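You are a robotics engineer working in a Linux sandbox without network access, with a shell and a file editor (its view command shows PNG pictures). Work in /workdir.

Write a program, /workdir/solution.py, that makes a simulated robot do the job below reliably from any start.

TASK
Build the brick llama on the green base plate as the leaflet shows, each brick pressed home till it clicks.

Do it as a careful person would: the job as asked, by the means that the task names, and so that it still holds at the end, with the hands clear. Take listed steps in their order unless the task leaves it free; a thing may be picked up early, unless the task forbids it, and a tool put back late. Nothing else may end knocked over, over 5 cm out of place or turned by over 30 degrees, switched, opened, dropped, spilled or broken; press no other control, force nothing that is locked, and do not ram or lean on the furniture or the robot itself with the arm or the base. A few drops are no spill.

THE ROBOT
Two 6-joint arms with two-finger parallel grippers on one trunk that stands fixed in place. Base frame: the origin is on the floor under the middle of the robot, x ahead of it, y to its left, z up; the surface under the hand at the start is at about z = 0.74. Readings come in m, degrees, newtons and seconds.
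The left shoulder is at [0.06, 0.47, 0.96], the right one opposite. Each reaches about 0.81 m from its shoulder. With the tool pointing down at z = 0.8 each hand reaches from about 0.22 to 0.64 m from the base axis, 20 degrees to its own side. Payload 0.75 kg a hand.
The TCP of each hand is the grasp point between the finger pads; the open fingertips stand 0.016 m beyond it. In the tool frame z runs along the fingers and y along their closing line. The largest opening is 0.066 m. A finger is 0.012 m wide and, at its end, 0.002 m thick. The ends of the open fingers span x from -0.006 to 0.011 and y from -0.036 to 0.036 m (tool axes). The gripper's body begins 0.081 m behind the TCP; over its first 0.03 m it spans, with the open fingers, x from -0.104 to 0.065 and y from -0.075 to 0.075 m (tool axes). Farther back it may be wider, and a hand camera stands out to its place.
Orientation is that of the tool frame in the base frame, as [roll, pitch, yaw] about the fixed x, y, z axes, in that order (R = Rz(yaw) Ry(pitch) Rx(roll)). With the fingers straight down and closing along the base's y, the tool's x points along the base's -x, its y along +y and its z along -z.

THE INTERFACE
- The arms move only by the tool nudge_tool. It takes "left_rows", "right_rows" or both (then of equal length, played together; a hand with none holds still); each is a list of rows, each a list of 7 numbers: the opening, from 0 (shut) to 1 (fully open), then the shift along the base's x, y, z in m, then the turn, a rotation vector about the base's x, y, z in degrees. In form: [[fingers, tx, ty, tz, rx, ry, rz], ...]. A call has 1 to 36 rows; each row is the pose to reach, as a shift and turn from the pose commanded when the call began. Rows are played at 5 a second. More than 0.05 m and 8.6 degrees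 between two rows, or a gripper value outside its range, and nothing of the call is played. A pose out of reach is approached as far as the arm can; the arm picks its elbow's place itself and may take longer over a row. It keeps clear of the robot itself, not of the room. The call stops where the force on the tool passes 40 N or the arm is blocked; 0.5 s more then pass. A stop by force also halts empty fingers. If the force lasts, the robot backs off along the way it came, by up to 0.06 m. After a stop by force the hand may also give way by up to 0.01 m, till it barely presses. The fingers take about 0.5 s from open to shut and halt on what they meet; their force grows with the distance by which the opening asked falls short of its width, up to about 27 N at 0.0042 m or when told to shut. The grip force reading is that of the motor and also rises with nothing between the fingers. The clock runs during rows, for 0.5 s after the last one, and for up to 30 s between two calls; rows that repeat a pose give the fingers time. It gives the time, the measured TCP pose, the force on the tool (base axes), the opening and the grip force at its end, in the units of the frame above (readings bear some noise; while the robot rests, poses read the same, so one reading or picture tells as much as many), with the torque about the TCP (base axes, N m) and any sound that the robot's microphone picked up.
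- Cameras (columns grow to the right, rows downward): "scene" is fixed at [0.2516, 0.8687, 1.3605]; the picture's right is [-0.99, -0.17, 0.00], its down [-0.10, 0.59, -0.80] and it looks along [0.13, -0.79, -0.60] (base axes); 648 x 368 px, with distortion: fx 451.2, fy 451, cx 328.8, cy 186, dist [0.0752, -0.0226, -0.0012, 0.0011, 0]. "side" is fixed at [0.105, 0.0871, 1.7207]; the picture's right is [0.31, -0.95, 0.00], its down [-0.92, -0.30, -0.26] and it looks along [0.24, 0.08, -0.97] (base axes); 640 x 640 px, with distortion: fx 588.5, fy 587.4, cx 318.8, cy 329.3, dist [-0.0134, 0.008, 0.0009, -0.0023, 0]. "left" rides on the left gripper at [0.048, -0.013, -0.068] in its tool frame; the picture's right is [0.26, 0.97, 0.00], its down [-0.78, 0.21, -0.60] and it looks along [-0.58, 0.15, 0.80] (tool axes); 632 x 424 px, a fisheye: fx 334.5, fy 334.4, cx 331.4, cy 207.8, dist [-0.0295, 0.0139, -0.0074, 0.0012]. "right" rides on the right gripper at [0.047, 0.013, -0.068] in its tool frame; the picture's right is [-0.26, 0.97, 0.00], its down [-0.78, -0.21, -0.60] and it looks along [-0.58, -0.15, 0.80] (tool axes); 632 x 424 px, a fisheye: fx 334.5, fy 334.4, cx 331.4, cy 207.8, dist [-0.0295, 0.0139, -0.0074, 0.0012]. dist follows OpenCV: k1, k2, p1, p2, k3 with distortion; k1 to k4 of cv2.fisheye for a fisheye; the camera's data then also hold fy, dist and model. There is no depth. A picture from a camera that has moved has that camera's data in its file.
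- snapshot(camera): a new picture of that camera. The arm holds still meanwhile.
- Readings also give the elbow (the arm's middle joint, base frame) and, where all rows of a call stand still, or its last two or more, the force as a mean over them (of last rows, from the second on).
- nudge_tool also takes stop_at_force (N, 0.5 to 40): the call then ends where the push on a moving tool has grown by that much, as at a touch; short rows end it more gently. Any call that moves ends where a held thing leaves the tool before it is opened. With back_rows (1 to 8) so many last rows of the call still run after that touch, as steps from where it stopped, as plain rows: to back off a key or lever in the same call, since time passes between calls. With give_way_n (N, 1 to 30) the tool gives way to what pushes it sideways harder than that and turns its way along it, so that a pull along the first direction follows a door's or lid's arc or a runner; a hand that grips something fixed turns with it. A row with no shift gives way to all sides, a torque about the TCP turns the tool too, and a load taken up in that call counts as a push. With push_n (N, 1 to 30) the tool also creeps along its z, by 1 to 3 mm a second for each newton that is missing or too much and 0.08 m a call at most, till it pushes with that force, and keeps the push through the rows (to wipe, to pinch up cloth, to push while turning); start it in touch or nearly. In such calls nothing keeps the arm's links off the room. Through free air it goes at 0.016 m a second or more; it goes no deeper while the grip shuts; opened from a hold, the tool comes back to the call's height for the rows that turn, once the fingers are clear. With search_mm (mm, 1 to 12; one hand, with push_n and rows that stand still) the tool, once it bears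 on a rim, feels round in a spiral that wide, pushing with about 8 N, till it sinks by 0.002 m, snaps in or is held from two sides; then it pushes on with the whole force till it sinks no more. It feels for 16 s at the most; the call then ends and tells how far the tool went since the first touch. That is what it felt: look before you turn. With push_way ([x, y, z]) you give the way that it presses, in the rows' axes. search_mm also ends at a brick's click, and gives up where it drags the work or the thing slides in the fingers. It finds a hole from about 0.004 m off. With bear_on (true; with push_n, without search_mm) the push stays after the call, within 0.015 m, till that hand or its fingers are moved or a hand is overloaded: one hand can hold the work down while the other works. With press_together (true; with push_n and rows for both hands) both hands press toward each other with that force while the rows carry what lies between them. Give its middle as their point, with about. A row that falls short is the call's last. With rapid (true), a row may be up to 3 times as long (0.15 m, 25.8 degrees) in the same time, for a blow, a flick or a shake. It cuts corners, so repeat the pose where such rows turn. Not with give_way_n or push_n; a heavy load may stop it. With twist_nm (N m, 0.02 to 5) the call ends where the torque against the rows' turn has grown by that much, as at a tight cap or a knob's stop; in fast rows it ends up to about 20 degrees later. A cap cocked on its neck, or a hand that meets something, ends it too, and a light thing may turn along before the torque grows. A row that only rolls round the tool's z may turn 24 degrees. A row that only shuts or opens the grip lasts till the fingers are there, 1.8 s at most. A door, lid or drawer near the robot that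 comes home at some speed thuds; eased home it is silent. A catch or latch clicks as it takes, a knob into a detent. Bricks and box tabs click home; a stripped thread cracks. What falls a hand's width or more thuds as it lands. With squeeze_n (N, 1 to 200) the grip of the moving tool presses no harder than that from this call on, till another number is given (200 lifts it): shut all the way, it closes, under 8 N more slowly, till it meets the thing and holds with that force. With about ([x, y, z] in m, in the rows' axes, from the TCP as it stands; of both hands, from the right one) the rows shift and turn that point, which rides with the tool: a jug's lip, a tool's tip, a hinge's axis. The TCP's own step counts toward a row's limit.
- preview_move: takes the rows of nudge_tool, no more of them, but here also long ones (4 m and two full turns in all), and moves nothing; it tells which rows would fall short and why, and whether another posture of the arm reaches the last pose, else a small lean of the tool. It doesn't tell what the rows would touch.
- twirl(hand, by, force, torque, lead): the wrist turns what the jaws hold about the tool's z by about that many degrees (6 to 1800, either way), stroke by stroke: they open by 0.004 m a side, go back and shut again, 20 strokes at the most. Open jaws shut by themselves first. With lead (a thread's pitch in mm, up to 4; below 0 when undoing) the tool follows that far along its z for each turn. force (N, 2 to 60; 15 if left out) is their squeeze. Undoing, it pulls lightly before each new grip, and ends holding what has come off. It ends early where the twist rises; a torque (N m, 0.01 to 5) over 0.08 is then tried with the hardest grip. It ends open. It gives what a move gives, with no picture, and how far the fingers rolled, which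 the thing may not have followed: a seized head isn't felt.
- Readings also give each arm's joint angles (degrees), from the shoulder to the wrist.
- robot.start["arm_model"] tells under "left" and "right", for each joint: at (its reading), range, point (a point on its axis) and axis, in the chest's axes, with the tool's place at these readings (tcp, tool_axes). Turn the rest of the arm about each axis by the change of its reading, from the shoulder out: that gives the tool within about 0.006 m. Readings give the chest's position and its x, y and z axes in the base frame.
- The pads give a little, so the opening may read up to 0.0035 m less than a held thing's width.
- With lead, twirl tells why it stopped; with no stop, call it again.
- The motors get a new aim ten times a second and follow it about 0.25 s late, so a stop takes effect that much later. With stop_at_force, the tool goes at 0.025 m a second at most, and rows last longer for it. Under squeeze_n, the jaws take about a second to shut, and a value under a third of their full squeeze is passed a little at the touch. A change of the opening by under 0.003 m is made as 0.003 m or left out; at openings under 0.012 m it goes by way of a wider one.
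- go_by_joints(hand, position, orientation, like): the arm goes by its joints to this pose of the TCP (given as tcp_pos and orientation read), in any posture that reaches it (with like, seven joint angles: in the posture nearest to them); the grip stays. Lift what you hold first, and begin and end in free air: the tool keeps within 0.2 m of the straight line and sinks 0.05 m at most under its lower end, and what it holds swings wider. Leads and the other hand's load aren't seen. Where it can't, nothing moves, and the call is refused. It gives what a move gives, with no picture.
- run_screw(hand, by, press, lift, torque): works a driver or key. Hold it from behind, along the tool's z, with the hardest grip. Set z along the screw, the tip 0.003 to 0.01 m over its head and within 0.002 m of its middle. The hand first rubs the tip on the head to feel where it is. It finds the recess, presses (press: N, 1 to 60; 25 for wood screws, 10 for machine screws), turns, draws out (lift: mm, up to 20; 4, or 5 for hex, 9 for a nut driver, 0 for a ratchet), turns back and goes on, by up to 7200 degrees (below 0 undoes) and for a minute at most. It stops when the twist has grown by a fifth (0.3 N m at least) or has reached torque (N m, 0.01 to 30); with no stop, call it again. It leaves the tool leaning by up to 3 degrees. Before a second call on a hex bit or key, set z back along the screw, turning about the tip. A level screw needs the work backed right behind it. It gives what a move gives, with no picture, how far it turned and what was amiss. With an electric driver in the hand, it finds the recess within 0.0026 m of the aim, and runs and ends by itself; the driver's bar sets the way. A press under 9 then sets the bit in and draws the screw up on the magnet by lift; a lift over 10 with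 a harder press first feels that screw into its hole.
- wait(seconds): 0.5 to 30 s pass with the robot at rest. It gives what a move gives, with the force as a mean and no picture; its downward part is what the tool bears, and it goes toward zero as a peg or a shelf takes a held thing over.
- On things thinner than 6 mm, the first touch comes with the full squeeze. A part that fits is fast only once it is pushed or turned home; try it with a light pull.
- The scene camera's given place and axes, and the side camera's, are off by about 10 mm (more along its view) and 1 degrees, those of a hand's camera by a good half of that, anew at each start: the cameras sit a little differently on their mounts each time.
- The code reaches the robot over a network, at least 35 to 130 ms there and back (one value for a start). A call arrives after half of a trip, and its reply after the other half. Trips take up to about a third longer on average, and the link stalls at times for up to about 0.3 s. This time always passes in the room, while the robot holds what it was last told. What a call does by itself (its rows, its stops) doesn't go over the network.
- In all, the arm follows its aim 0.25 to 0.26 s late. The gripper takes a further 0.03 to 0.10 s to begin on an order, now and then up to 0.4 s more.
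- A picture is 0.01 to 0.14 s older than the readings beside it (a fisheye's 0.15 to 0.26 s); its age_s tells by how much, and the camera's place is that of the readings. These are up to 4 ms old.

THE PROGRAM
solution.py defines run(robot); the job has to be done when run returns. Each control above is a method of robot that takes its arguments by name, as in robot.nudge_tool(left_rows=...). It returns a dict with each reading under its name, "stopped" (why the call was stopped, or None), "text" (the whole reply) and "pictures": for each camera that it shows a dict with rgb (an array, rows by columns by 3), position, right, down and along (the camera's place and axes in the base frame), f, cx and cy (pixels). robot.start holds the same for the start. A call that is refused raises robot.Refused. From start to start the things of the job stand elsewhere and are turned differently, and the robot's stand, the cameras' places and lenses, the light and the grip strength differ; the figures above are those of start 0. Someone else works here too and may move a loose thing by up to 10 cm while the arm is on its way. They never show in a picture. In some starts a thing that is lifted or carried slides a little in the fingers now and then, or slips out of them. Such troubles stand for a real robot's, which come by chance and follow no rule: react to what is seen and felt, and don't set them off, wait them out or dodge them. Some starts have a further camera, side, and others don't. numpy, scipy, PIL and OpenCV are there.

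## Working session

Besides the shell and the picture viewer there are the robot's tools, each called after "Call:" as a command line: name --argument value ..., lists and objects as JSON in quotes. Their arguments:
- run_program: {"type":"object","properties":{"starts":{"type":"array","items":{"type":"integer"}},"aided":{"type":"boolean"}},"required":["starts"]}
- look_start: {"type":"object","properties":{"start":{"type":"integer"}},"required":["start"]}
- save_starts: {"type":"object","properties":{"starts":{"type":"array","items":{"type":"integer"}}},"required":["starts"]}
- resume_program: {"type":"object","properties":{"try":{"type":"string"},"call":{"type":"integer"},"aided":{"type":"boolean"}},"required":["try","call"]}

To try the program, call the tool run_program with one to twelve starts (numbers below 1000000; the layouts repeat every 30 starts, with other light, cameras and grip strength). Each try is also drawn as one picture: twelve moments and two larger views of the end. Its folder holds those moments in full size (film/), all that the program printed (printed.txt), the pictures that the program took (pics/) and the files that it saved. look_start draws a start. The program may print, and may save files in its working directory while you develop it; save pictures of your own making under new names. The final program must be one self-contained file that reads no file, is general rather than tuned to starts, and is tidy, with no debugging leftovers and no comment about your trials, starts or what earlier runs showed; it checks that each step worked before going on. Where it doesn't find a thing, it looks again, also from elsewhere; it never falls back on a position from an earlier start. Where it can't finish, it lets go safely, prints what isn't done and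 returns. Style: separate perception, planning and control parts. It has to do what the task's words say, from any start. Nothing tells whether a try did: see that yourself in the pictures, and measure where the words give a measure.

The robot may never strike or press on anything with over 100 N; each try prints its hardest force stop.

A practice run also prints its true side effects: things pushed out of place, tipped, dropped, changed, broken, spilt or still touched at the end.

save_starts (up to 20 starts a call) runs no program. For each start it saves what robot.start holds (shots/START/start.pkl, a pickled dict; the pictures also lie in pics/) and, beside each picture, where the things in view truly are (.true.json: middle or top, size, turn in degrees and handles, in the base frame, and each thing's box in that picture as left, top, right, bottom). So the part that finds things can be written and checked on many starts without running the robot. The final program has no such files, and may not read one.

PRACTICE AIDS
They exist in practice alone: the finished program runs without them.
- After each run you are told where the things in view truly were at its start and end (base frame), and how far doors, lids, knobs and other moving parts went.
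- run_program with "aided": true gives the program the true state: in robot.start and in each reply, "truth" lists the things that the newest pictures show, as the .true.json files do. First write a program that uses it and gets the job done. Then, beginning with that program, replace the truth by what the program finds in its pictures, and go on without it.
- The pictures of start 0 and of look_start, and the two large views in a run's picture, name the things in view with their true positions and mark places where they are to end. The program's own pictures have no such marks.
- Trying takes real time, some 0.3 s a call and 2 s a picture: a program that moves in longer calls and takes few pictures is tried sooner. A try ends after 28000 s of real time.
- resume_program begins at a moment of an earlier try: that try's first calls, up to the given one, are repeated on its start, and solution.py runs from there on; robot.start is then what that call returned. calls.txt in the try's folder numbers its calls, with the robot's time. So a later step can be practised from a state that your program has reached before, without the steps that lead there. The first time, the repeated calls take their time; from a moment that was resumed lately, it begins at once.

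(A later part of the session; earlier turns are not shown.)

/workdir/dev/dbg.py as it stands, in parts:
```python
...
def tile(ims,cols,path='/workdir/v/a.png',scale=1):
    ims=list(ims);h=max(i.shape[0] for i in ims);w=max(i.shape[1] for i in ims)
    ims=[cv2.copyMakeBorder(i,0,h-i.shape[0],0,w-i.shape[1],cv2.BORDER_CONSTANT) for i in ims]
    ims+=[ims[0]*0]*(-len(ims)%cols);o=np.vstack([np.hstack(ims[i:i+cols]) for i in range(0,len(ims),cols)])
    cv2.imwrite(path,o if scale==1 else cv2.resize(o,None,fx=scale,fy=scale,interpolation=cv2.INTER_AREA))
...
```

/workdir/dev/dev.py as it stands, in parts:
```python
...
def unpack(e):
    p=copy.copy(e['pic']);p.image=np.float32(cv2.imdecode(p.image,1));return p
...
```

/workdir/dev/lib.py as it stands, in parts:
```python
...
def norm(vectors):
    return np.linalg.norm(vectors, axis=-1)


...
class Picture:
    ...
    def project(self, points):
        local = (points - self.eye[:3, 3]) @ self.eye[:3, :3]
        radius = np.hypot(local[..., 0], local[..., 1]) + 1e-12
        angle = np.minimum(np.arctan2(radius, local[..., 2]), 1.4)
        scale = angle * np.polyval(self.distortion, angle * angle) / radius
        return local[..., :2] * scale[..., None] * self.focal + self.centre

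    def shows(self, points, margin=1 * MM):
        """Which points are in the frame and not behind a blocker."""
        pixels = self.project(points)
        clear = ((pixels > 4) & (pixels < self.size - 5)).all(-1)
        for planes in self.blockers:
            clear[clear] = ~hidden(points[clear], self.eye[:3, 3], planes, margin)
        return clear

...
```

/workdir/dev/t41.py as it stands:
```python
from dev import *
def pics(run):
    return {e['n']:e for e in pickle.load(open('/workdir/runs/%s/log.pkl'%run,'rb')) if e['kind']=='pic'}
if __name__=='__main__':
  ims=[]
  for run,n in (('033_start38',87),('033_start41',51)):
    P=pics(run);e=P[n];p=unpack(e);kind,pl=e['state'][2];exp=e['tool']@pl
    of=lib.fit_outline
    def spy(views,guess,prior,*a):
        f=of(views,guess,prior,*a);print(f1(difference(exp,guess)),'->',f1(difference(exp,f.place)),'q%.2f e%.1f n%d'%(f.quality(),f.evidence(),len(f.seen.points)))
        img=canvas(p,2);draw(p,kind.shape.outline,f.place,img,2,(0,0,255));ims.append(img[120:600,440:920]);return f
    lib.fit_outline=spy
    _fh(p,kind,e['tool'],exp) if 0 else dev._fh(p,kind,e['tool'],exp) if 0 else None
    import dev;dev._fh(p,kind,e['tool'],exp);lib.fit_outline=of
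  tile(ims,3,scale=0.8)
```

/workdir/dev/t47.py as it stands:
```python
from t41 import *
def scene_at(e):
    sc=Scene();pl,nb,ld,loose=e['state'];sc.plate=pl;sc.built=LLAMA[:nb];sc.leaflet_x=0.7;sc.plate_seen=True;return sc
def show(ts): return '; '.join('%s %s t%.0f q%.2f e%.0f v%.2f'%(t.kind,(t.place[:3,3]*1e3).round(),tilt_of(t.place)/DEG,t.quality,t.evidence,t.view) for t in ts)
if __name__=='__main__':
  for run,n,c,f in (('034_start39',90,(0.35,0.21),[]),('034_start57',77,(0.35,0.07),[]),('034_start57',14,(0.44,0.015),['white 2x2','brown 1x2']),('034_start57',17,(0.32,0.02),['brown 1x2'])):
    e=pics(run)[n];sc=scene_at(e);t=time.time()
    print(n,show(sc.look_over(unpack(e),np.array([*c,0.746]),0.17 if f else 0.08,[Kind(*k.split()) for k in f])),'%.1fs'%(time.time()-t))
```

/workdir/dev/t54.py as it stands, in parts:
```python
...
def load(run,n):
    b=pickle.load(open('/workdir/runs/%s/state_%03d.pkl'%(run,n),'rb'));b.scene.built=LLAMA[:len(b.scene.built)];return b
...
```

```bash
cd /workdir && ls runs/048_start133 | head -60; cat runs/048_start133/printed.txt | cut -c1-220 | tail -80; cat dev/dev.py | head -150
```

```text
calls.txt
film
film.png
log.pkl
notes.txt
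pics
printed.txt
shots.pkl
solution.py
state_032.pkl
state_052.pkl
state_070.pkl
state_089.pkl
state_108.pkl
state_126.pkl
state_150.pkl
state_168.pkl
state_186.pkl
state_197.pkl
state_218.pkl
state_239.pkl
state_260.pkl
state_279.pkl
state_298.pkl
state_320.pkl
state_342.pkl
state_364.pkl
state_386.pkl
state_408.pkl
moves 13 pics 135 pops 0 looks 68 real 1122
DONE 12
from t6 import *
import os,lib,traceback
LOG=[];T0=time.time()
OUT=[]
def note(*a): OUT.append(' '.join(map(str,a)));print(OUT[-1],file=open('notes.txt','a'))
lib.print=note
def f1(d): return ' '.join('%.1f'%v for v in np.r_[d[:3]*1e3,d[3:]/DEG])
class DArm(Arm):
    tag='';n=0
    def play(s,aims):
        a0=s.angles.copy()
        try: super().play(aims)
        finally:
            DArm.clock=s.reply['clock']
            LOG.append(dict(kind='move',side=s.side,a0=a0,aims=np.array(aims),a=s.angles.copy(),F=s.reply[s.side+'_ft_force'],gap=s.gap,text=s.reply['text'],tool=s.tool))
    def call(s,control,**kw):
        rep=super().call(control,**kw);DArm.clock=rep.get('clock',getattr(DArm,'clock',0));ex=[e for e in extra(rep) if 'picture' not in e]
        if 'camera' in kw: DArm.truth=rep.get('truth');ex=[e for e in ex if 'heard' in e]
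        if ex: note('    t%.0f'%DArm.clock,[f.name for f in traceback.extract_stack() if f.filename.endswith('lib.py') and f.name not in('play','send','follow','call')][-1],[e[:200] for e in ex])
        return rep
    def land(s,goal,origin,touching=False):
        super().land(goal,origin,touching);DArm.le=(s.tool-goal)[:3,3]*1e3;LOG[-1]['land']=(touching,DArm.le)
    def press(s,force,point,**kw):
        super().press(force,point,**kw)
        if norm(force)>2: note('    press %.0f'%norm(force),s.force,'gap',s.gap)
    def look(s):
        p=super().look();DArm.n+=1;DArm.last=p;q=copy.copy(p);q.image=cv2.imencode('.png',np.uint8(p.image+0.5))[1]
        LOG.append(dict(kind='pic',n=DArm.n,pic=q,tool=s.tool,state=copy.deepcopy((DArm.b.scene.plate,len(DArm.b.scene.built),DArm.b.load and (DArm.b.load.kind,DArm.b.load.place),[(t.kind,t.place) for t in DArm.b.scene.loose])),truth=DArm.truth));return p
QS={}
_fh=lib.fit_held
def fh(*a):
    f=_fh(*a);QS['held']=f.quality();d=difference(a[3],f.place)
    if f.quality()<0.4 or norm(d[:3])>2*MM or norm(d[3:])>3*DEG: note('    held #%d q%.2f moved'%(DArm.n,f.quality()),f1(d))
    return f
lib.fit_held=fh
SHOTS=[];_cal=lib.calibrate
def cal(shots): SHOTS.append(shots);_cal(shots)
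lib.calibrate=cal
class Abort(Exception): pass
LIMIT=dict(real=1700,mishaps=6,moves=60,sweeps=4)
class Counting:
    def __init__(s,r): s.r=r;s.calls=0;s.start=r.start;s.Refused=r.Refused
    def __getattr__(s,k):
        f=getattr(s.r,k)
        def g(**kw):
            if time.time()-T0>LIMIT['real'] or sum(l.startswith('Mishap') for l in OUT)>=LIMIT['mishaps']: raise Abort()
            s.calls+=1;return f(**kw)
        return g
lib.Arm=DArm
class DBuilder(Builder):
    def __init__(s,robot):
        s.robot=Counting(robot);super().__init__(s.robot);DArm.b=s
    def misalignment(s,step):
        p=s.scene.plate;e=super().misalignment(step);d=difference(p,s.scene.plate);note('  #%d'%DArm.n,f1(difference(s.scene.plate@step.place,s.arm.tool@s.load.place)),'q%.0f'%(QS['held']*100),'pl',f1(d) if norm(d[:3])>1.2*MM or norm(d[3:])>0.6*DEG else '');return e
    def pick(s,m):
        r=super().pick(m)
        if r and m.grasp.skew>0.01: note('    gap after skew %.1f'%(s.arm.gap*1e3))
        return r
    def release(s,room):
        super().release(room)
        if s.watch and len(s.scene.built)>6: tower(s)
    watch=False
    def sweep(s,done):
        s.dump('state_%03d.pkl'%s.robot.calls);note('sweep c%d'%s.robot.calls,'missing',list(map(str,s.scene.missing())),s.scene.plate_seen);LIMIT['sweeps']-=1
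        if LIMIT['sweeps']<0: raise Abort()
        super().sweep(done)
    def look_at(s,spot,heading):
        p=super().look_at(spot,heading);note('  look #%d'%DArm.n if p else '  no view',(spot[:2]*1e3).round(),'missing',list(map(str,s.scene.missing())),s.scene.plate_seen);return p
    def dump(s,name):
        rs=[a.robot for a in s.arms.values()];r=s.robot;s.robot=None
        for a in s.arms.values(): a.robot=None;a.reply={k:v for k,v in a.reply.items() if k!='pictures'}
        s.ncalls=r.calls;pickle.dump(s,open(name,'wb'));s.robot=r
        for a in s.arms.values(): a.robot=r
    @staticmethod
    def resume(robot,name):
        s=pickle.load(open(name,'rb'));s.robot=Counting(robot);s.robot.calls=s.ncalls;DArm.b=s
        s.scene.built=LLAMA[:len(s.scene.built)]
        if not hasattr(s,"ear"): s.ear=Ear();s.ear.fast=len(s.scene.built)
        for a in s.arms.values():
            a.robot=s.robot;a.ear=s.ear
            if not hasattr(a,'first_picture'): a.first_picture=pickle.load(open('/workdir/shots/0/start.pkl','rb'))['pictures'][a.side]
        return s
    def carry_out(s,m):
        s.dump('state_%03d.pkl'%s.robot.calls)
        LIMIT['moves']-=1
        if LIMIT['moves']<0: raise Abort()
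        note('c%d t%.0f r%.0f'%(s.robot.calls,getattr(DArm,'clock',0),time.time()-T0),m.side,m.brick.kind if m.brick else 'PLATE','step %d'%LLAMA.index(m.step) if m.step else 'stage','lean %.0f skew %.0f'%(m.grasp.lean/DEG,m.grasp.skew/DEG),(m.place[:2,3]*1e3).round(),'->',(m.goal[:2,3]*1e3).round(),'head %.0f'%wrapd(yaw_of(m.goal@m.grasp.tool)/DEG+180))
        super().carry_out(m)
    def survey(s):
        super().survey();shots=SHOTS[-1]
        for a in s.arms.values(): note('cal',a.eye.errors[:6]/DEG,fmt(a.eye.errors[6:]))
        note('misfit ----','leaflet %.3f'%s.scene.leaflet_x,'missing',list(map(str,s.scene.missing())),'n',len(s.scene.loose),'plate',None if s.scene.plate is None else (s.scene.plate[:3,3]*1e3,yaw_of(s.scene.plate)/DEG))
        pickle.dump(shots,open('shots.pkl','wb'))
def wrapd(a): return (a+180)%360-180
def save():
    pickle.dump(LOG,open('log.pkl','wb'))
    print('moves',sum(l[0]=='c' and l[1]!='a' for l in OUT),'pics',DArm.n,'pops',sum('pop' in l for l in OUT),'looks',sum('look #' in l for l in OUT),'real %.0f'%(time.time()-T0));print('\n'.join([l[:130] for l in OUT if l.startswith(('Mishap','DONE','The')) or 'thud' in l][-8:]))
def unpack(e):
    p=copy.copy(e['pic']);p.image=np.float32(cv2.imdecode(p.image,1));return p
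def drive(b,survey=True):
    try: b.build();b.withdraw();note('DONE',len(b.scene.built))
    except Abort: note('The run was aborted',len(b.scene.built))
    except Exception: traceback.print_exc(limit=-3,file=sys.stdout)
    save();sys.stdout.flush()
def tower(b,cam='scene'):
    tr=b.robot.snapshot(camera=cam).get('truth') or []
    note('   truth',' '.join('%s:%.0f,%.0f,%.0f/%s'%(str(tkind(t)).replace(' ',''),*(np.array(t['centre'])*1e3),t['tilt']) for t in sorted(tr,key=lambda t:t['centre'][2]) if tkind(t) and t['centre'][2]>0.8 and 'red' not in t['name'] and 'round' not in t['name']))
def anti(brick):
    shape,axes=brick.kind.shape,brick.place[:3,:3];tilt=tilt_of(brick.place)
    lines=[unit(np.cross(axes[:,2],UP))] if tilt>20*DEG else [axes[:,0],axes[:,1]]
    point=np.r_[brick.middle[:2],max(brick.middle[2]-5*MM,BOARD_Z+3*MM)]
    for line in lines:
        width=np.ptp(shape.corners@axes.T@line)
        for sign,lean in grid([1,-1],LEANS[abs(LEANS)>20*DEG]):
            heading=np.arctan2(sign*line[1],sign*line[0])-np.pi/2;g=grasp_at(point,heading,lean,width)
            turn=tool_axes(heading,lean-78*DEG*np.sign(lean))@g.tool[:3,:3].T@axes
            if width<50*MM and tilt_of(turn)>tilt+60*DEG: yield replace(g,tool=inv(brick.place)@g.tool),turn
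def scramble(b,names):
    """dev only: tips bricks over (a name twice: upside down)"""
    keep=lib.turnovers;last=None
    for name in names:
        lib.turnovers=anti
        c=sorted([t for t in b.scene.loose if str(t.kind)==name],key=lambda t:(t.upright,norm(t.middle[:2]-[0.38,0.15])))
        m=next(filter(None,(b.planner.turn_over(t) for t in c)),None);lib.turnovers=keep
        if m is None: note('no way to tip',name);continue
        try: b.carry_out(m)
        except Mishap as e: note('scramble mishap',e);b.recover()
        LIMIT['sweeps']+=1;b.sweep(lambda:not b.scene.missing())
        note('  now',[(str(t.kind),(t.middle*1e3).round().tolist(),round(tilt_of(t.place)/DEG),round(t.quality,2),round(t.evidence)) for t in b.scene.loose if not t.upright])
def inject(plan):
    """dev only: lets the load go during the nth loaded travel, at that share of the way"""
    count=[0];keep=DBuilder.travel
    def travel(s,goal):
        if s.load and len(s.load.parts)==1:
            count[0]+=1
            if count[0] in plan:
                arm=s.arm;path=Room(s.scene).route(arm.kinematics,arm.tool,goal,s.load.width,s.load.points())
                arm.follow(path[:max(2,int(len(path)*plan[count[0]]))]);arm.grip(s.load.width+5*MM,rows=2);arm.grip(0,rows=4)
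                note('INJECT drop',s.load.kind,(arm.tool[:3,3]*1e3).round());raise Mishap('dropped on purpose')
        keep(s,goal)
    DBuilder.travel=travel;LIMIT.update(real=3000,mishaps=16,sweeps=16)
def drop_now(s):
    arm=s.arm;arm.grip(s.load.width+5*MM,rows=2);arm.grip(0,rows=4)
    note('INJECT drop',s.load.kind,(arm.tool[:3,3]*1e3).round());raise Mishap('dropped on purpose')
def inject_seat(plan):
    """dev only: lets the brick of these steps go from the hover over its seat (9: from 30 mm, 2.5: from 16 mm)"""
    def seated(s,step,height):
        k=LLAMA.index(step)
        if k in plan and abs(plan[k]*MM-height)<1e-6:
            if plan.pop(k)<5: s.arm.straight(Builder.seated(s,step,16*MM))
```

```bash
cd /workdir && cat dev/show.py dev/pp.py dev/t49.py dev/plain.py; ls shots | head -50; ls shots/13 shots/13/pics 2>/dev/null
```

```text
from dev import *
def show(run,ns,cols=3,crop=(140,60,560,424),k=2,scale=0.6,over=True):
    L=pickle.load(open('/workdir/runs/%s/log.pkl'%run,'rb'));P={e['n']:e for e in L if e['kind']=='pic'};ims=[]
    for n in ns:
        e=P[n];p=unpack(e);img=canvas(p,k);plate,nb,load,loose=P.get(n+1,e)['state']
        if over and plate is not None: draw(p,model_outline(LLAMA[:nb]),plate,img,k,(0,255,0))
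        if over and load: draw(p,load[0].shape.outline,e['tool']@load[1],img,k,(0,0,255))
        x0,y0,x1,y1=crop;img=img[y0*k:y1*k,x0*k:x1*k].copy();cv2.putText(img,str(n),(5,30),0,1,(0,255,255),2);ims.append(img)
    tile(ims,cols,scale=scale)
if __name__=='__main__':
    a=sys.argv;show(a[1],[int(x) for x in a[2].split(',')],**eval('dict(%s)'%(a[3] if len(a)>3 else '')))
import sys,glob,cv2,numpy as np
run,ns=sys.argv[1],sys.argv[2].split(',');cols=int(sys.argv[3]) if len(sys.argv)>3 else 4;sc=float(sys.argv[4]) if len(sys.argv)>4 else 0.6
ims=[]
for n in ns:
    f=glob.glob('/workdir/runs/%s/pics/%03d_*.png'%(run,int(n)))[0];im=cv2.imread(f);cv2.putText(im,f.split('/')[-1][:-4],(5,30),0,1,(0,255,255),2);ims.append(cv2.resize(im,None,fx=sc,fy=sc,interpolation=cv2.INTER_AREA))
while len(ims)%cols: ims.append(0*ims[0])
cv2.imwrite('/workdir/v/a.png',np.vstack([np.hstack(ims[i:i+cols]) for i in range(0,len(ims),cols)]))
from t47 import *
import re
for run in sys.argv[1:]:
    P=pics(run);b=pickle.load(open('/workdir/runs/%s/state_032.pkl'%run,'rb'))
    looks=re.findall(r'look #(\d+) \[ *(\S+?) +(\S+?) *\]',open('/workdir/runs/%s/notes.txt'%run).read())
    for n,x,y in looks:
        e=P[int(n)];sc=scene_at(e);sc.leaflet_x=b.scene.leaflet_x;sc.board=b.scene.board;t=time.time()
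        F=[Kind('white','2x2'),Kind('brown','1x2'),Kind('white','slope'),Kind('brown','2x2'),Kind('pink','2x2'),Kind('yellow','round')]
        Scene.to_do=property(lambda s:LLAMA)
        f=sc.look_over(unpack(e),np.array([float(x),float(y),746])/1e3,0.17,F)
        known=[T for m in range(int(n),int(n)+6) if m in P for k,T in P[m]['state'][3]]
        bad=[x for x in f if not x.upright or not any(norm(T[:3,3]-x.place[:3,3])<0.02 for T in known)]
        print(run[-2:],n,'L%d'%len(sc.built),'%.0fs'%(time.time()-t),show(bad),[bool(sc.lies_on_model(x)) for x in bad] or '',flush=True)
import sys; sys.path.insert(0,'/workdir/dev')
from dev import *
def run(robot):
    drive(DBuilder(robot))
0
1
10
11
12
13
14
15
16
17
18
19
2
20
21
22
23
24
25
26
27
28
29
3
4
5
6
7
8
9
shots/13:
pics
start.pkl

shots/13/pics:
000_left.json
000_left.png
000_left.true.json
000_right.json
000_right.png
000_right.true.json
000_scene.json
000_scene.png
000_scene.true.json
000_side.json
000_side.png
000_side.true.json
```

```bash
cd /workdir && cut -c1-160 runs/048_start133/notes.txt | grep -v '^  #\|press' | head -70; python3 -c "
import json
for c in ['side','scene']:
  d=json.load(open('shots/13/pics/000_%s.true.json'%c))
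  print(type(d))
  for t in (d if isinstance(d,list) else d.get('things',d)):
    if '1x2' in str(t) or '1 x 2' in str(t): print(t)
"
```

```text
cal [ 1.55  0.12  0.18 -3.38 -0.95  1.47]   0.30   0.56   0.55  -0.16   0.09   0.04
cal [ 1.99 -0.26  0.42 -4.46  1.7  -4.59]   0.18   0.44   0.38  -0.42  -0.03  -0.20
misfit ---- leaflet 0.660 missing ['brown 1x2'] n 13 plate (array([357.05,  72.11, 745.87]), np.float64(152.52289492360256))
sweep c32 missing ['brown 1x2'] True
  look #1 [ 320. -150.] missing ['brown 1x2'] True
  look #2 [320.  20.] missing ['brown 1x2'] True
  look #3 [320. 190.] missing ['brown 1x2'] True
  look #4 [320. 360.] missing ['brown 1x2'] True
  look #5 [ 490. -150.] missing ['brown 1x2'] True
  look #6 [490.  20.] missing ['brown 1x2'] True
  look #7 [490. 190.] missing ['brown 1x2'] True
  look #8 [490. 360.] missing ['brown 1x2'] True
c52 t225 r290 left brown 2x2 step 0 lean 8 skew 0 [306. -67.] -> [343.  80.] head -27
c70 t263 r324 left brown 2x2 step 1 lean 16 skew 0 [378. -61.] -> [399.  52.] head -27
c89 t299 r353 right white 2x2 step 2 lean 16 skew 0 [ 282. -199.] -> [399.  52.] head 63
c108 t338 r384 right white 2x2 step 3 lean 16 skew 0 [ 396. -113.] -> [342.  79.] head 63
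    held #25 q0.68 moved 0.4 0.2 -2.7 0.1 -0.2 -0.0
c126 t370 r415 left white 2x6 step 4 lean 0 skew 0 [525. 280.] -> [370.  64.] head -27
c150 t418 r457 left red 2x2 step 5 lean 0 skew 0 [480. 101.] -> [369.  65.] head -27
c168 t449 r487 left white slope step 6 lean 0 skew 0 [334. 306.] -> [397.  50.] head -27
c186 t485 r523 right white 2x3 stage lean 0 skew 0 [ 456. -137.] -> [320. -30.] head -180
c197 t514 r545 left white 2x3 step 7 lean 0 skew 0 [320. -30.] -> [334.  83.] head -28
c218 t558 r585 right yellow round step 8 lean 16 skew 0 [ 561. -150.] -> [369.  65.] head 62
c239 t600 r623 left pink 2x2 step 9 lean 0 skew 0 [364. 259.] -> [328.  85.] head -27
    held #61 q0.67 moved -0.2 -0.3 -3.7 0.1 -0.4 0.2
c260 t641 r658 right white 2x2 step 10 lean 16 skew 0 [503. -14.] -> [327.  86.] head 63
c279 t681 r695 left beige 2x3 step 11 lean -16 skew 0 [542.  81.] -> [321.  88.] head -27
sweep c298 missing ['brown 1x2'] True
  look #76 [321.  88.] missing ['brown 1x2'] True
  look #77 [321.  88.] missing ['brown 1x2'] True
  look #78 [320.  20.] missing ['brown 1x2'] True
  look #79 [320. 190.] missing ['brown 1x2'] True
  look #80 [490.  20.] missing ['brown 1x2'] True
  look #81 [490. 190.] missing ['brown 1x2'] True
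  look #82 [ 320. -150.] missing ['brown 1x2'] True
  look #83 [320. 360.] missing ['brown 1x2'] True
  look #84 [ 490. -150.] missing ['brown 1x2'] True
  look #85 [490. 360.] missing ['brown 1x2'] True
sweep c320 missing ['brown 1x2'] True
  look #86 [321.  88.] missing ['brown 1x2'] True
  look #87 [321.  88.] missing ['brown 1x2'] True
  look #88 [320.  20.] missing ['brown 1x2'] True
  look #89 [320. 190.] missing ['brown 1x2'] True
  look #90 [490.  20.] missing ['brown 1x2'] True
  look #91 [490. 190.] missing ['brown 1x2'] True
  look #92 [ 320. -150.] missing ['brown 1x2'] True
  look #93 [320. 360.] missing ['brown 1x2'] True
  look #94 [ 490. -150.] missing ['brown 1x2'] True
  look #95 [490. 360.] missing ['brown 1x2'] True
sweep c342 missing ['brown 1x2'] True
  look #96 [321.  88.] missing ['brown 1x2'] True
  look #97 [321.  88.] missing ['brown 1x2'] True
  look #98 [320.  20.] missing ['brown 1x2'] True
  look #99 [320. 190.] missing ['brown 1x2'] True
  look #100 [490.  20.] missing ['brown 1x2'] True
  look #101 [490. 190.] missing ['brown 1x2'] True
  look #102 [ 320. -150.] missing ['brown 1x2'] True
  look #103 [320. 360.] missing ['brown 1x2'] True
  look #104 [ 490. -150.] missing ['brown 1x2'] True
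  look #105 [490. 360.] missing ['brown 1x2'] True
sweep c364 missing ['brown 1x2'] True
  look #106 [321.  88.] missing ['brown 1x2'] True
  look #107 [321.  88.] missing ['brown 1x2'] True
  look #108 [320.  20.] missing ['brown 1x2'] True
  look #109 [320. 190.] missing ['brown 1x2'] True
  look #110 [490.  20.] missing ['brown 1x2'] True
  look #111 [490. 190.] missing ['brown 1x2'] True
  look #112 [ 320. -150.] missing ['brown 1x2'] True
  look #113 [320. 360.] missing ['brown 1x2'] True
  look #114 [ 490. -150.] missing ['brown 1x2'] True
<class 'dict'>
<class 'dict'>
```

View /workdir/shots/13/pics/000_side.png

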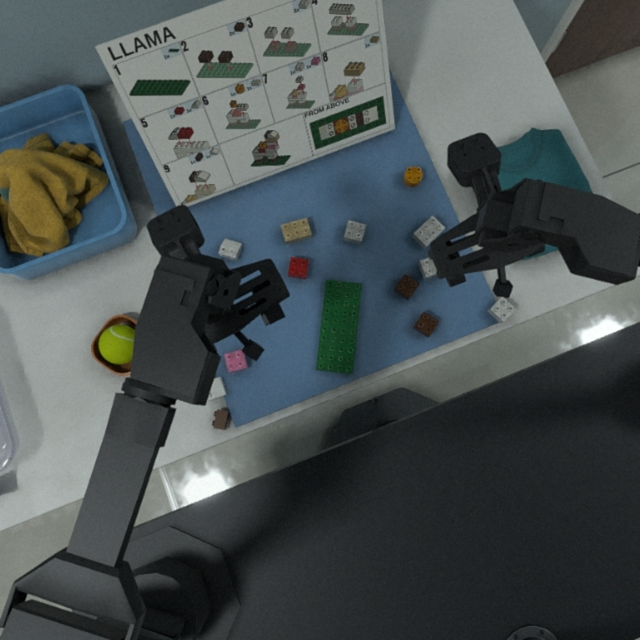

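```bash
cd /workdir && cat dev/t47.py | head -40; cat > dev/t64.py <<'E'
from t47 import *
run='048_start133';P=pics(run);spot=np.array([0.287,0.318,0.748]);ims=[]
for n,e in P.items():
    p=unpack(e) if 0 else e['pic']
    if p.shows(spot[None])[0] and norm(spot-p.eye[:3,3])<0.33:
        p=unpack(e);u=p.project(spot[None])[0];print(n,u.round(),round(norm(spot-p.eye[:3,3]),3))
        im=cv2.getRectSubPix(np.uint8(p.image),(90,90),tuple(map(float,u)));im=cv2.resize(im,None,fx=2.5,fy=2.5,interpolation=cv2.INTER_CUBIC);cv2.putText(im,str(n),(5,20),0,0.7,(0,255,255),2);ims.append(im)
tile(ims[:24],6,scale=1)
E
cd dev && python3 t64.py
```

```text
from t41 import *
def scene_at(e):
    sc=Scene();pl,nb,ld,loose=e['state'];sc.plate=pl;sc.built=LLAMA[:nb];sc.leaflet_x=0.7;sc.plate_seen=True;return sc
def show(ts): return '; '.join('%s %s t%.0f q%.2f e%.0f v%.2f'%(t.kind,(t.place[:3,3]*1e3).round(),tilt_of(t.place)/DEG,t.quality,t.evidence,t.view) for t in ts)
if __name__=='__main__':
  for run,n,c,f in (('034_start39',90,(0.35,0.21),[]),('034_start57',77,(0.35,0.07),[]),('034_start57',14,(0.44,0.015),['white 2x2','brown 1x2']),('034_start57',17,(0.32,0.02),['brown 1x2'])):
    e=pics(run)[n];sc=scene_at(e);t=time.time()
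    print(n,show(sc.look_over(unpack(e),np.array([*c,0.746]),0.17 if f else 0.08,[Kind(*k.split()) for k in f])),'%.1fs'%(time.time()-t))
3 [462.  14.] 0.258
4 [276.  55.] 0.228
41 [225.  67.] 0.163
74 [561.  31.] 0.329
75 [563.  31.] 0.328
83 [244. 103.] 0.228
89 [470.   9.] 0.25
93 [272.  53.] 0.227
99 [496. 126.] 0.268
103 [320.  41.] 0.227
113 [245. 104.] 0.23
119 [469.   6.] 0.251
123 [273.  53.] 0.227
129 [496. 125.] 0.268
133 [325.  39.] 0.225
```

View /workdir/v/a.png

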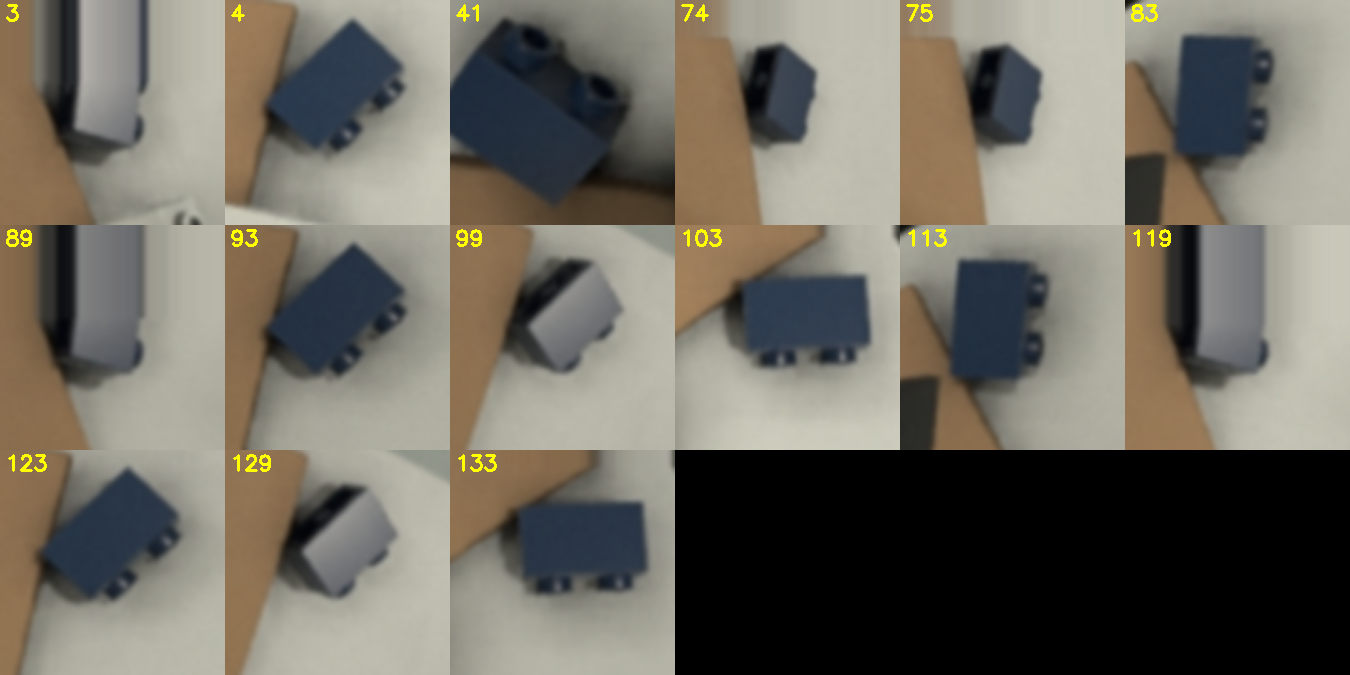

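```bash
cd /workdir && cat src/b_kit.py | sed -n 1,254p
```

```text
# =============================================================================
# The kit: shapes of the bricks, the leaflet's llama and the robot's hand
# =============================================================================

PITCH = 16 * MM
BRICK_HEIGHT = 19.2 * MM
PLATE_HEIGHT = 6.4 * MM
STUD_HEIGHT = 4.0 * MM
STUD_RADIUS = 4.63 * MM
HOLE_RADIUS = 2.89 * MM
WALL = 3.0 * MM
TUBE_RADII = 4.6 * MM, 6.5 * MM
SLOPE_LIP = 7.3 * MM
TABLE_Z = 0.740
BOARD_Z = 0.746

# Sorts of edge: a plain one, a stud's hole, rim and foot, and a round wall's limb, which shows only in silhouette.
EDGE, HOLE, RIM, FOOT, LIMB = range(5)


@dataclass(eq=False)
class Outline:
    """Points on the edges of a thing, and the convex solids that may hide them."""

    points: np.ndarray
    tangents: np.ndarray
    outward: np.ndarray
    kinds: np.ndarray
    owners: np.ndarray
    solids: list = field(default_factory=list)

    @classmethod
    def of(cls, points, tangents, outward, kind):
        directions = [np.broadcast_to(v, points.shape) for v in (tangents, outward)]
        return cls(points, *directions, np.full(len(points), kind), np.zeros(len(points), int))

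    @classmethod
    def line(cls, a, b, kind=EDGE, outward=(0, 0, 0), spacing=2.5 * MM):
        count = max(1, int(norm(b - a) / spacing))
        share = (np.arange(count)[:, None] + 0.5) / count
        return cls.of(a + share * (b - a), unit(b - a), outward, kind)

    @classmethod
    def ring(cls, centre, radius, count, kind):
        angle = np.arange(count) * 2 * np.pi / count
        out = np.c_[np.cos(angle), np.sin(angle), 0 * angle]
        return cls.of(centre + radius * out, np.cross(UP, out), out, kind)

    @classmethod
    def joined(cls, pieces):
        columns = zip(*[(p.points, p.tangents, p.outward, p.kinds, p.owners + i) for i, p in enumerate(pieces)])
        return cls(*map(np.concatenate, columns), [s for p in pieces for s in p.solids])

    def moved(self, by):
        turn = by[:3, :3].T
        return Outline(apply(by, self.points), self.tangents @ turn, self.outward @ turn, self.kinds,
                       self.owners, [s @ inv(by) for s in self.solids])

    def only(self, which):
        return Outline(self.points[which], self.tangents[which], self.outward[which], self.kinds[which],
                       self.owners[which], self.solids)


class Shape:
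    """A brick with its origin under its middle and x along its length; a slope falls toward +x.

    Its body is given by corners and planes, its edges by an outline, and its inside by the points of a filling.
    """

    def __init__(self, length, width, form="box"):
        self.form = form
        self.height = PLATE_HEIGHT if form == "plate" else BRICK_HEIGHT
        self.half = np.array([length, width]) * PITCH / 2 - (0.45 if form == "round" else 0.27) * MM
        self.turns = 1 if form == "slope" else 4 if length == width else 2
        cells = grid(np.arange(length) - (length - 1) / 2, np.arange(width) - (width - 1) / 2) * PITCH
        cells = cells[cells[:, 0] < 0] if form == "slope" else cells
        self.studs = np.c_[cells, np.full(len(cells), self.height)]
        self.corners, pieces = self.cylinder() if form == "round" else self.prism()
        for stud in self.studs:
            top = stud + STUD_HEIGHT * UP
            pieces += [Outline.ring(top, HOLE_RADIUS, 10, HOLE), Outline.ring(top, STUD_RADIUS, 12, RIM),
                       Outline.ring(stud, STUD_RADIUS, 12, FOOT)]
        pieces += [] if form == "plate" else self.underside(length, width)
        self.planes = hull_planes(self.corners)
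        self.solid = np.r_[self.corners, self.studs + STUD_HEIGHT * UP]
        self.outline = Outline.joined(pieces)
        self.outline.owners[:] = 0
        self.outline.solids = [self.planes]
        self.sketch = self.outline.only(slice(None, None, 2))
        self.middle = self.height / 2 * UP
        self.box = grid(*np.c_[-self.half, self.half], [0, self.height + STUD_HEIGHT])
        inner = grid(*[np.linspace(3 * MM - h, h - 3 * MM, int(h / (3 * MM))) for h in self.half],
                     np.linspace(3 * MM, self.height - 2 * MM, 3))
        self.filling = inner[outside(inner, self.planes) < -1.5 * MM]

    def cylinder(self):
        rings = [Outline.ring(z * UP, self.half[0], 36, EDGE) for z in (0, self.height)]
        limbs = [Outline.line(low, high, LIMB, unit(low)) for low, high in zip(*(ring.points for ring in rings))]
        return np.concatenate([ring.points[::2] for ring in rings]), rings + limbs

    def prism(self):
        (a, b), h = self.half, self.height
        front = [(a, SLOPE_LIP), (0, h)] if self.form == "slope" else [(a, h)]
        profile = [(-a, 0), (a, 0), *front, (-a, h)]
        corners = np.array([[x, y, z] for y in (-b, b) for x, z in profile])
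        n = len(profile)
        pairs = [pair for i in range(n) for pair in ((i, (i + 1) % n), (n + i, n + (i + 1) % n), (i, n + i))]
        return corners, [Outline.line(corners[i], corners[j]) for i, j in pairs]

    def underside(self, length, width):
        """The inner edge of the wall, and the tubes between the studs' places."""
        corners = np.c_[(self.half - WALL) * [[1, 1], [-1, 1], [-1, -1], [1, -1]], np.zeros(4)]
        wall = [Outline.line(a, b) for a, b in zip(corners, np.roll(corners, 1, 0))] * (self.form != "round")
        tubes = grid(np.arange(1, length) - length / 2, np.arange(1, width) - width / 2, [0]) * PITCH
        return wall + [Outline.ring(tube, radius, 14, kind) for tube in tubes
                       for radius, kind in zip(TUBE_RADII, (HOLE, RIM))]

    def alike(self):
        """The turns after which the brick looks the same."""
        return [flat_pose(0, 0, 0, 2 * np.pi * k / self.turns) for k in range(self.turns)]

    def turned_like(self, place, other):
        """Of the poses that look like place, the one that is turned most like the other."""
        return max((place @ turn for turn in self.alike()), key=lambda p: (p[:3, :3] * other[:3, :3]).sum())

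    def resting(self, turn):
        """The pose of the brick, so turned, with its middle over the origin and its lowest point at z = 0."""
        lowest = (self.solid @ turn[2]).min()
        return pose(np.r_[-turn[:2] @ self.middle, -lowest], turn)

    def settled(self, place):
        """Where on the board the brick comes to lie when it is let go at that place: on the face under its middle."""
        rests = [rest @ turn for rest in (np.eye(4), *self.fallen()) for turn in self.alike()]
        rest = max(rests, key=lambda rest: rest[2, :3] @ place[2, :3] / apply(rest, self.middle)[2])
        up = place[:3, :3] @ rest[2, :3]
        turn = rot(unit(np.cross(up, UP)) * np.arccos(min(up[2], 1))) @ place[:3, :3]
        return shifted(self.resting(turn), np.r_[apply(place, self.middle)[:2], BOARD_Z])

    def fallen(self):
        """The ways in which the brick can lie on a side or on its studs."""
        turns = [(90, 0, 0), (180, 0, 0)] + [(0, -90, 0)] * (self.turns < 4)
        turns += [(-90, 0, 0), (0, 143, 0)] * (self.form == "slope")
        return [self.resting(rot(np.array(turn) * DEG)) for turn in turns]


SHAPES = {"2x2": Shape(2, 2), "2x3": Shape(3, 2), "2x6": Shape(6, 2), "1x2": Shape(2, 1),
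          "slope": Shape(2, 2, "slope"), "round": Shape(2, 2, "round"), "plate": Shape(10, 4, "plate")}


@dataclass(frozen=True)
class Kind:
    colour: str
    form: str

    @property
    def shape(self):
        return SHAPES[self.form]

    def __str__(self):
        return f"{self.colour} {self.form}"


@dataclass(frozen=True)
class Step:
    """A brick of the llama: its middle in studs from the plate's tail end, its layer and its turn.

    It is held that many studs along its length from its middle, over what bears it, and goes onto so many studs.
    On the overhanging neck, the push is slanted by some degrees toward the tail so that it levers nothing off.
    """

    kind: Kind
    middle: float
    layer: int
    degrees: int = 0
    held_at: float = 0
    studs: int = 4
    slant: int = 0

    @property
    def place(self):
        return flat_pose((self.middle - 5) * PITCH, 0, PLATE_HEIGHT + self.layer * BRICK_HEIGHT, self.degrees * DEG)


PLATE = Kind("green", "plate")
LLAMA = [
    Step(Kind("brown", "2x2"), 6, 0), Step(Kind("brown", "2x2"), 2, 0),
    Step(Kind("white", "2x2"), 2, 1), Step(Kind("white", "2x2"), 6, 1),
    Step(Kind("white", "2x6"), 4, 2, studs=8),
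    Step(Kind("red", "2x2"), 4, 3), Step(Kind("white", "slope"), 2, 3, 180, held_at=-0.3),
    Step(Kind("white", "2x3"), 6.5, 3, held_at=-0.5), Step(Kind("yellow", "round"), 4, 4),
    Step(Kind("pink", "2x2"), 7, 4, slant=6), Step(Kind("white", "2x2"), 7, 5, slant=8),
    Step(Kind("beige", "2x3"), 7.5, 6, held_at=-0.5, slant=8), Step(Kind("brown", "1x2"), 6.5, 7, 90, studs=2),
    Step(Kind("white", "slope"), 8, 7, held_at=-0.3, slant=14),
]
KINDS = list(dict.fromkeys(step.kind for step in LLAMA))


def model_parts(steps):
    """The plate and the bricks of these steps, as shapes with their poses on the plate."""
    return [(PLATE.shape, np.eye(4))] + [(step.kind.shape, step.place) for step in steps]


def model_outline(steps):
    return Outline.joined([shape.outline.moved(place) for shape, place in model_parts(steps)])


# A finger in the tool frame, in mm, with y counted outward from its gripping face.
FINGER_EDGES = [((8.4, 0.4, 16), (-0.3, 0.3, 16), (0, -1, 0)),
                ((-0.3, 0.3, 16), (-13.6, 4.0, -20), (-1, -1, 0)),
                ((9.5, 2.5, 16), (16.5, 18.5, -20), (1, 1, 1))]
FINGER_SECTIONS = [(16, (-0.5, 9.5), (0, 2.5)), (-20, (-14, 17), (2.5, 18.5)), (-72, (-35, 34), (0, 43))]
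FULL_GAP = 66 * MM
FINGERTIP = np.array([4.0, 0.0, 16.0]) * MM
# The rest of the hand as boxes, in mm: finger rail, brackets, camera and wrist.
HAND_BOXES = [((-40, 40), (-76, 76), (-130, -76)), ((-104, 65), (-32, 32), (-140, -81)),
              ((32, 66), (-28, 28), (-81, -58)), ((-40, 40), (-40, 40), (-240, -140))]


def at_finger(points_mm, gap, sign):
    return (np.asarray(points_mm, float) * MM + [0, gap / 2, 0]) * [1, sign, 1]


def finger_outline(gap):
    """The edges of both fingers in the tool frame; like a hole, a finger is darker than what is around it."""
    lines = [Outline.line(*at_finger([a, b], gap, sign), HOLE, np.multiply(out, [1, sign, 1]), 2 * MM)
             for sign in (-1, 1) for a, b, out in FINGER_EDGES]
    return Outline.joined(lines)


def finger_solids(gap):
    sections = [grid(xs, ys, [z]) for z, xs, ys in FINGER_SECTIONS]
    return [hull_planes(at_finger(np.r_[a, b], gap, sign))
            for sign in (-1, 1) for a, b in zip(sections, sections[1:])]


def box_skin(ranges, spacing):
    """Points on the surface of a box that is given by its ranges along x, y and z."""
    points = grid(*[np.linspace(low, high, int((high - low) / spacing) + 2) for low, high in ranges])
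    return points[(np.isclose(points, points.min(0)) | np.isclose(points, points.max(0))).any(1)]


@lru_cache
def hand_points(gap):
    """Points on the hand in the tool frame, each with the room that it is to keep around it."""
    heights, xs, ys = (np.array(column)[::-1] for column in zip(*FINGER_SECTIONS))
    finger = np.concatenate([grid(*[np.linspace(*[np.interp(z, heights, span[:, end]) for end in (0, 1)], count)
                                    for span, count in ((xs, 3), (ys, 2))], [z])
                             for z in (16, 12, 8, 4, 0, -6, -12, -20, -32, -45, -58, -72)])
    fingers = np.concatenate([at_finger(finger, gap, sign) for sign in (-1, 1)])
    body = np.concatenate([box_skin(box, 24) for box in HAND_BOXES]) * MM
    points = np.r_[fingers, body]
    return points, np.interp(-points[:, 2], [0, 60 * MM], [0, 6 * MM])
```

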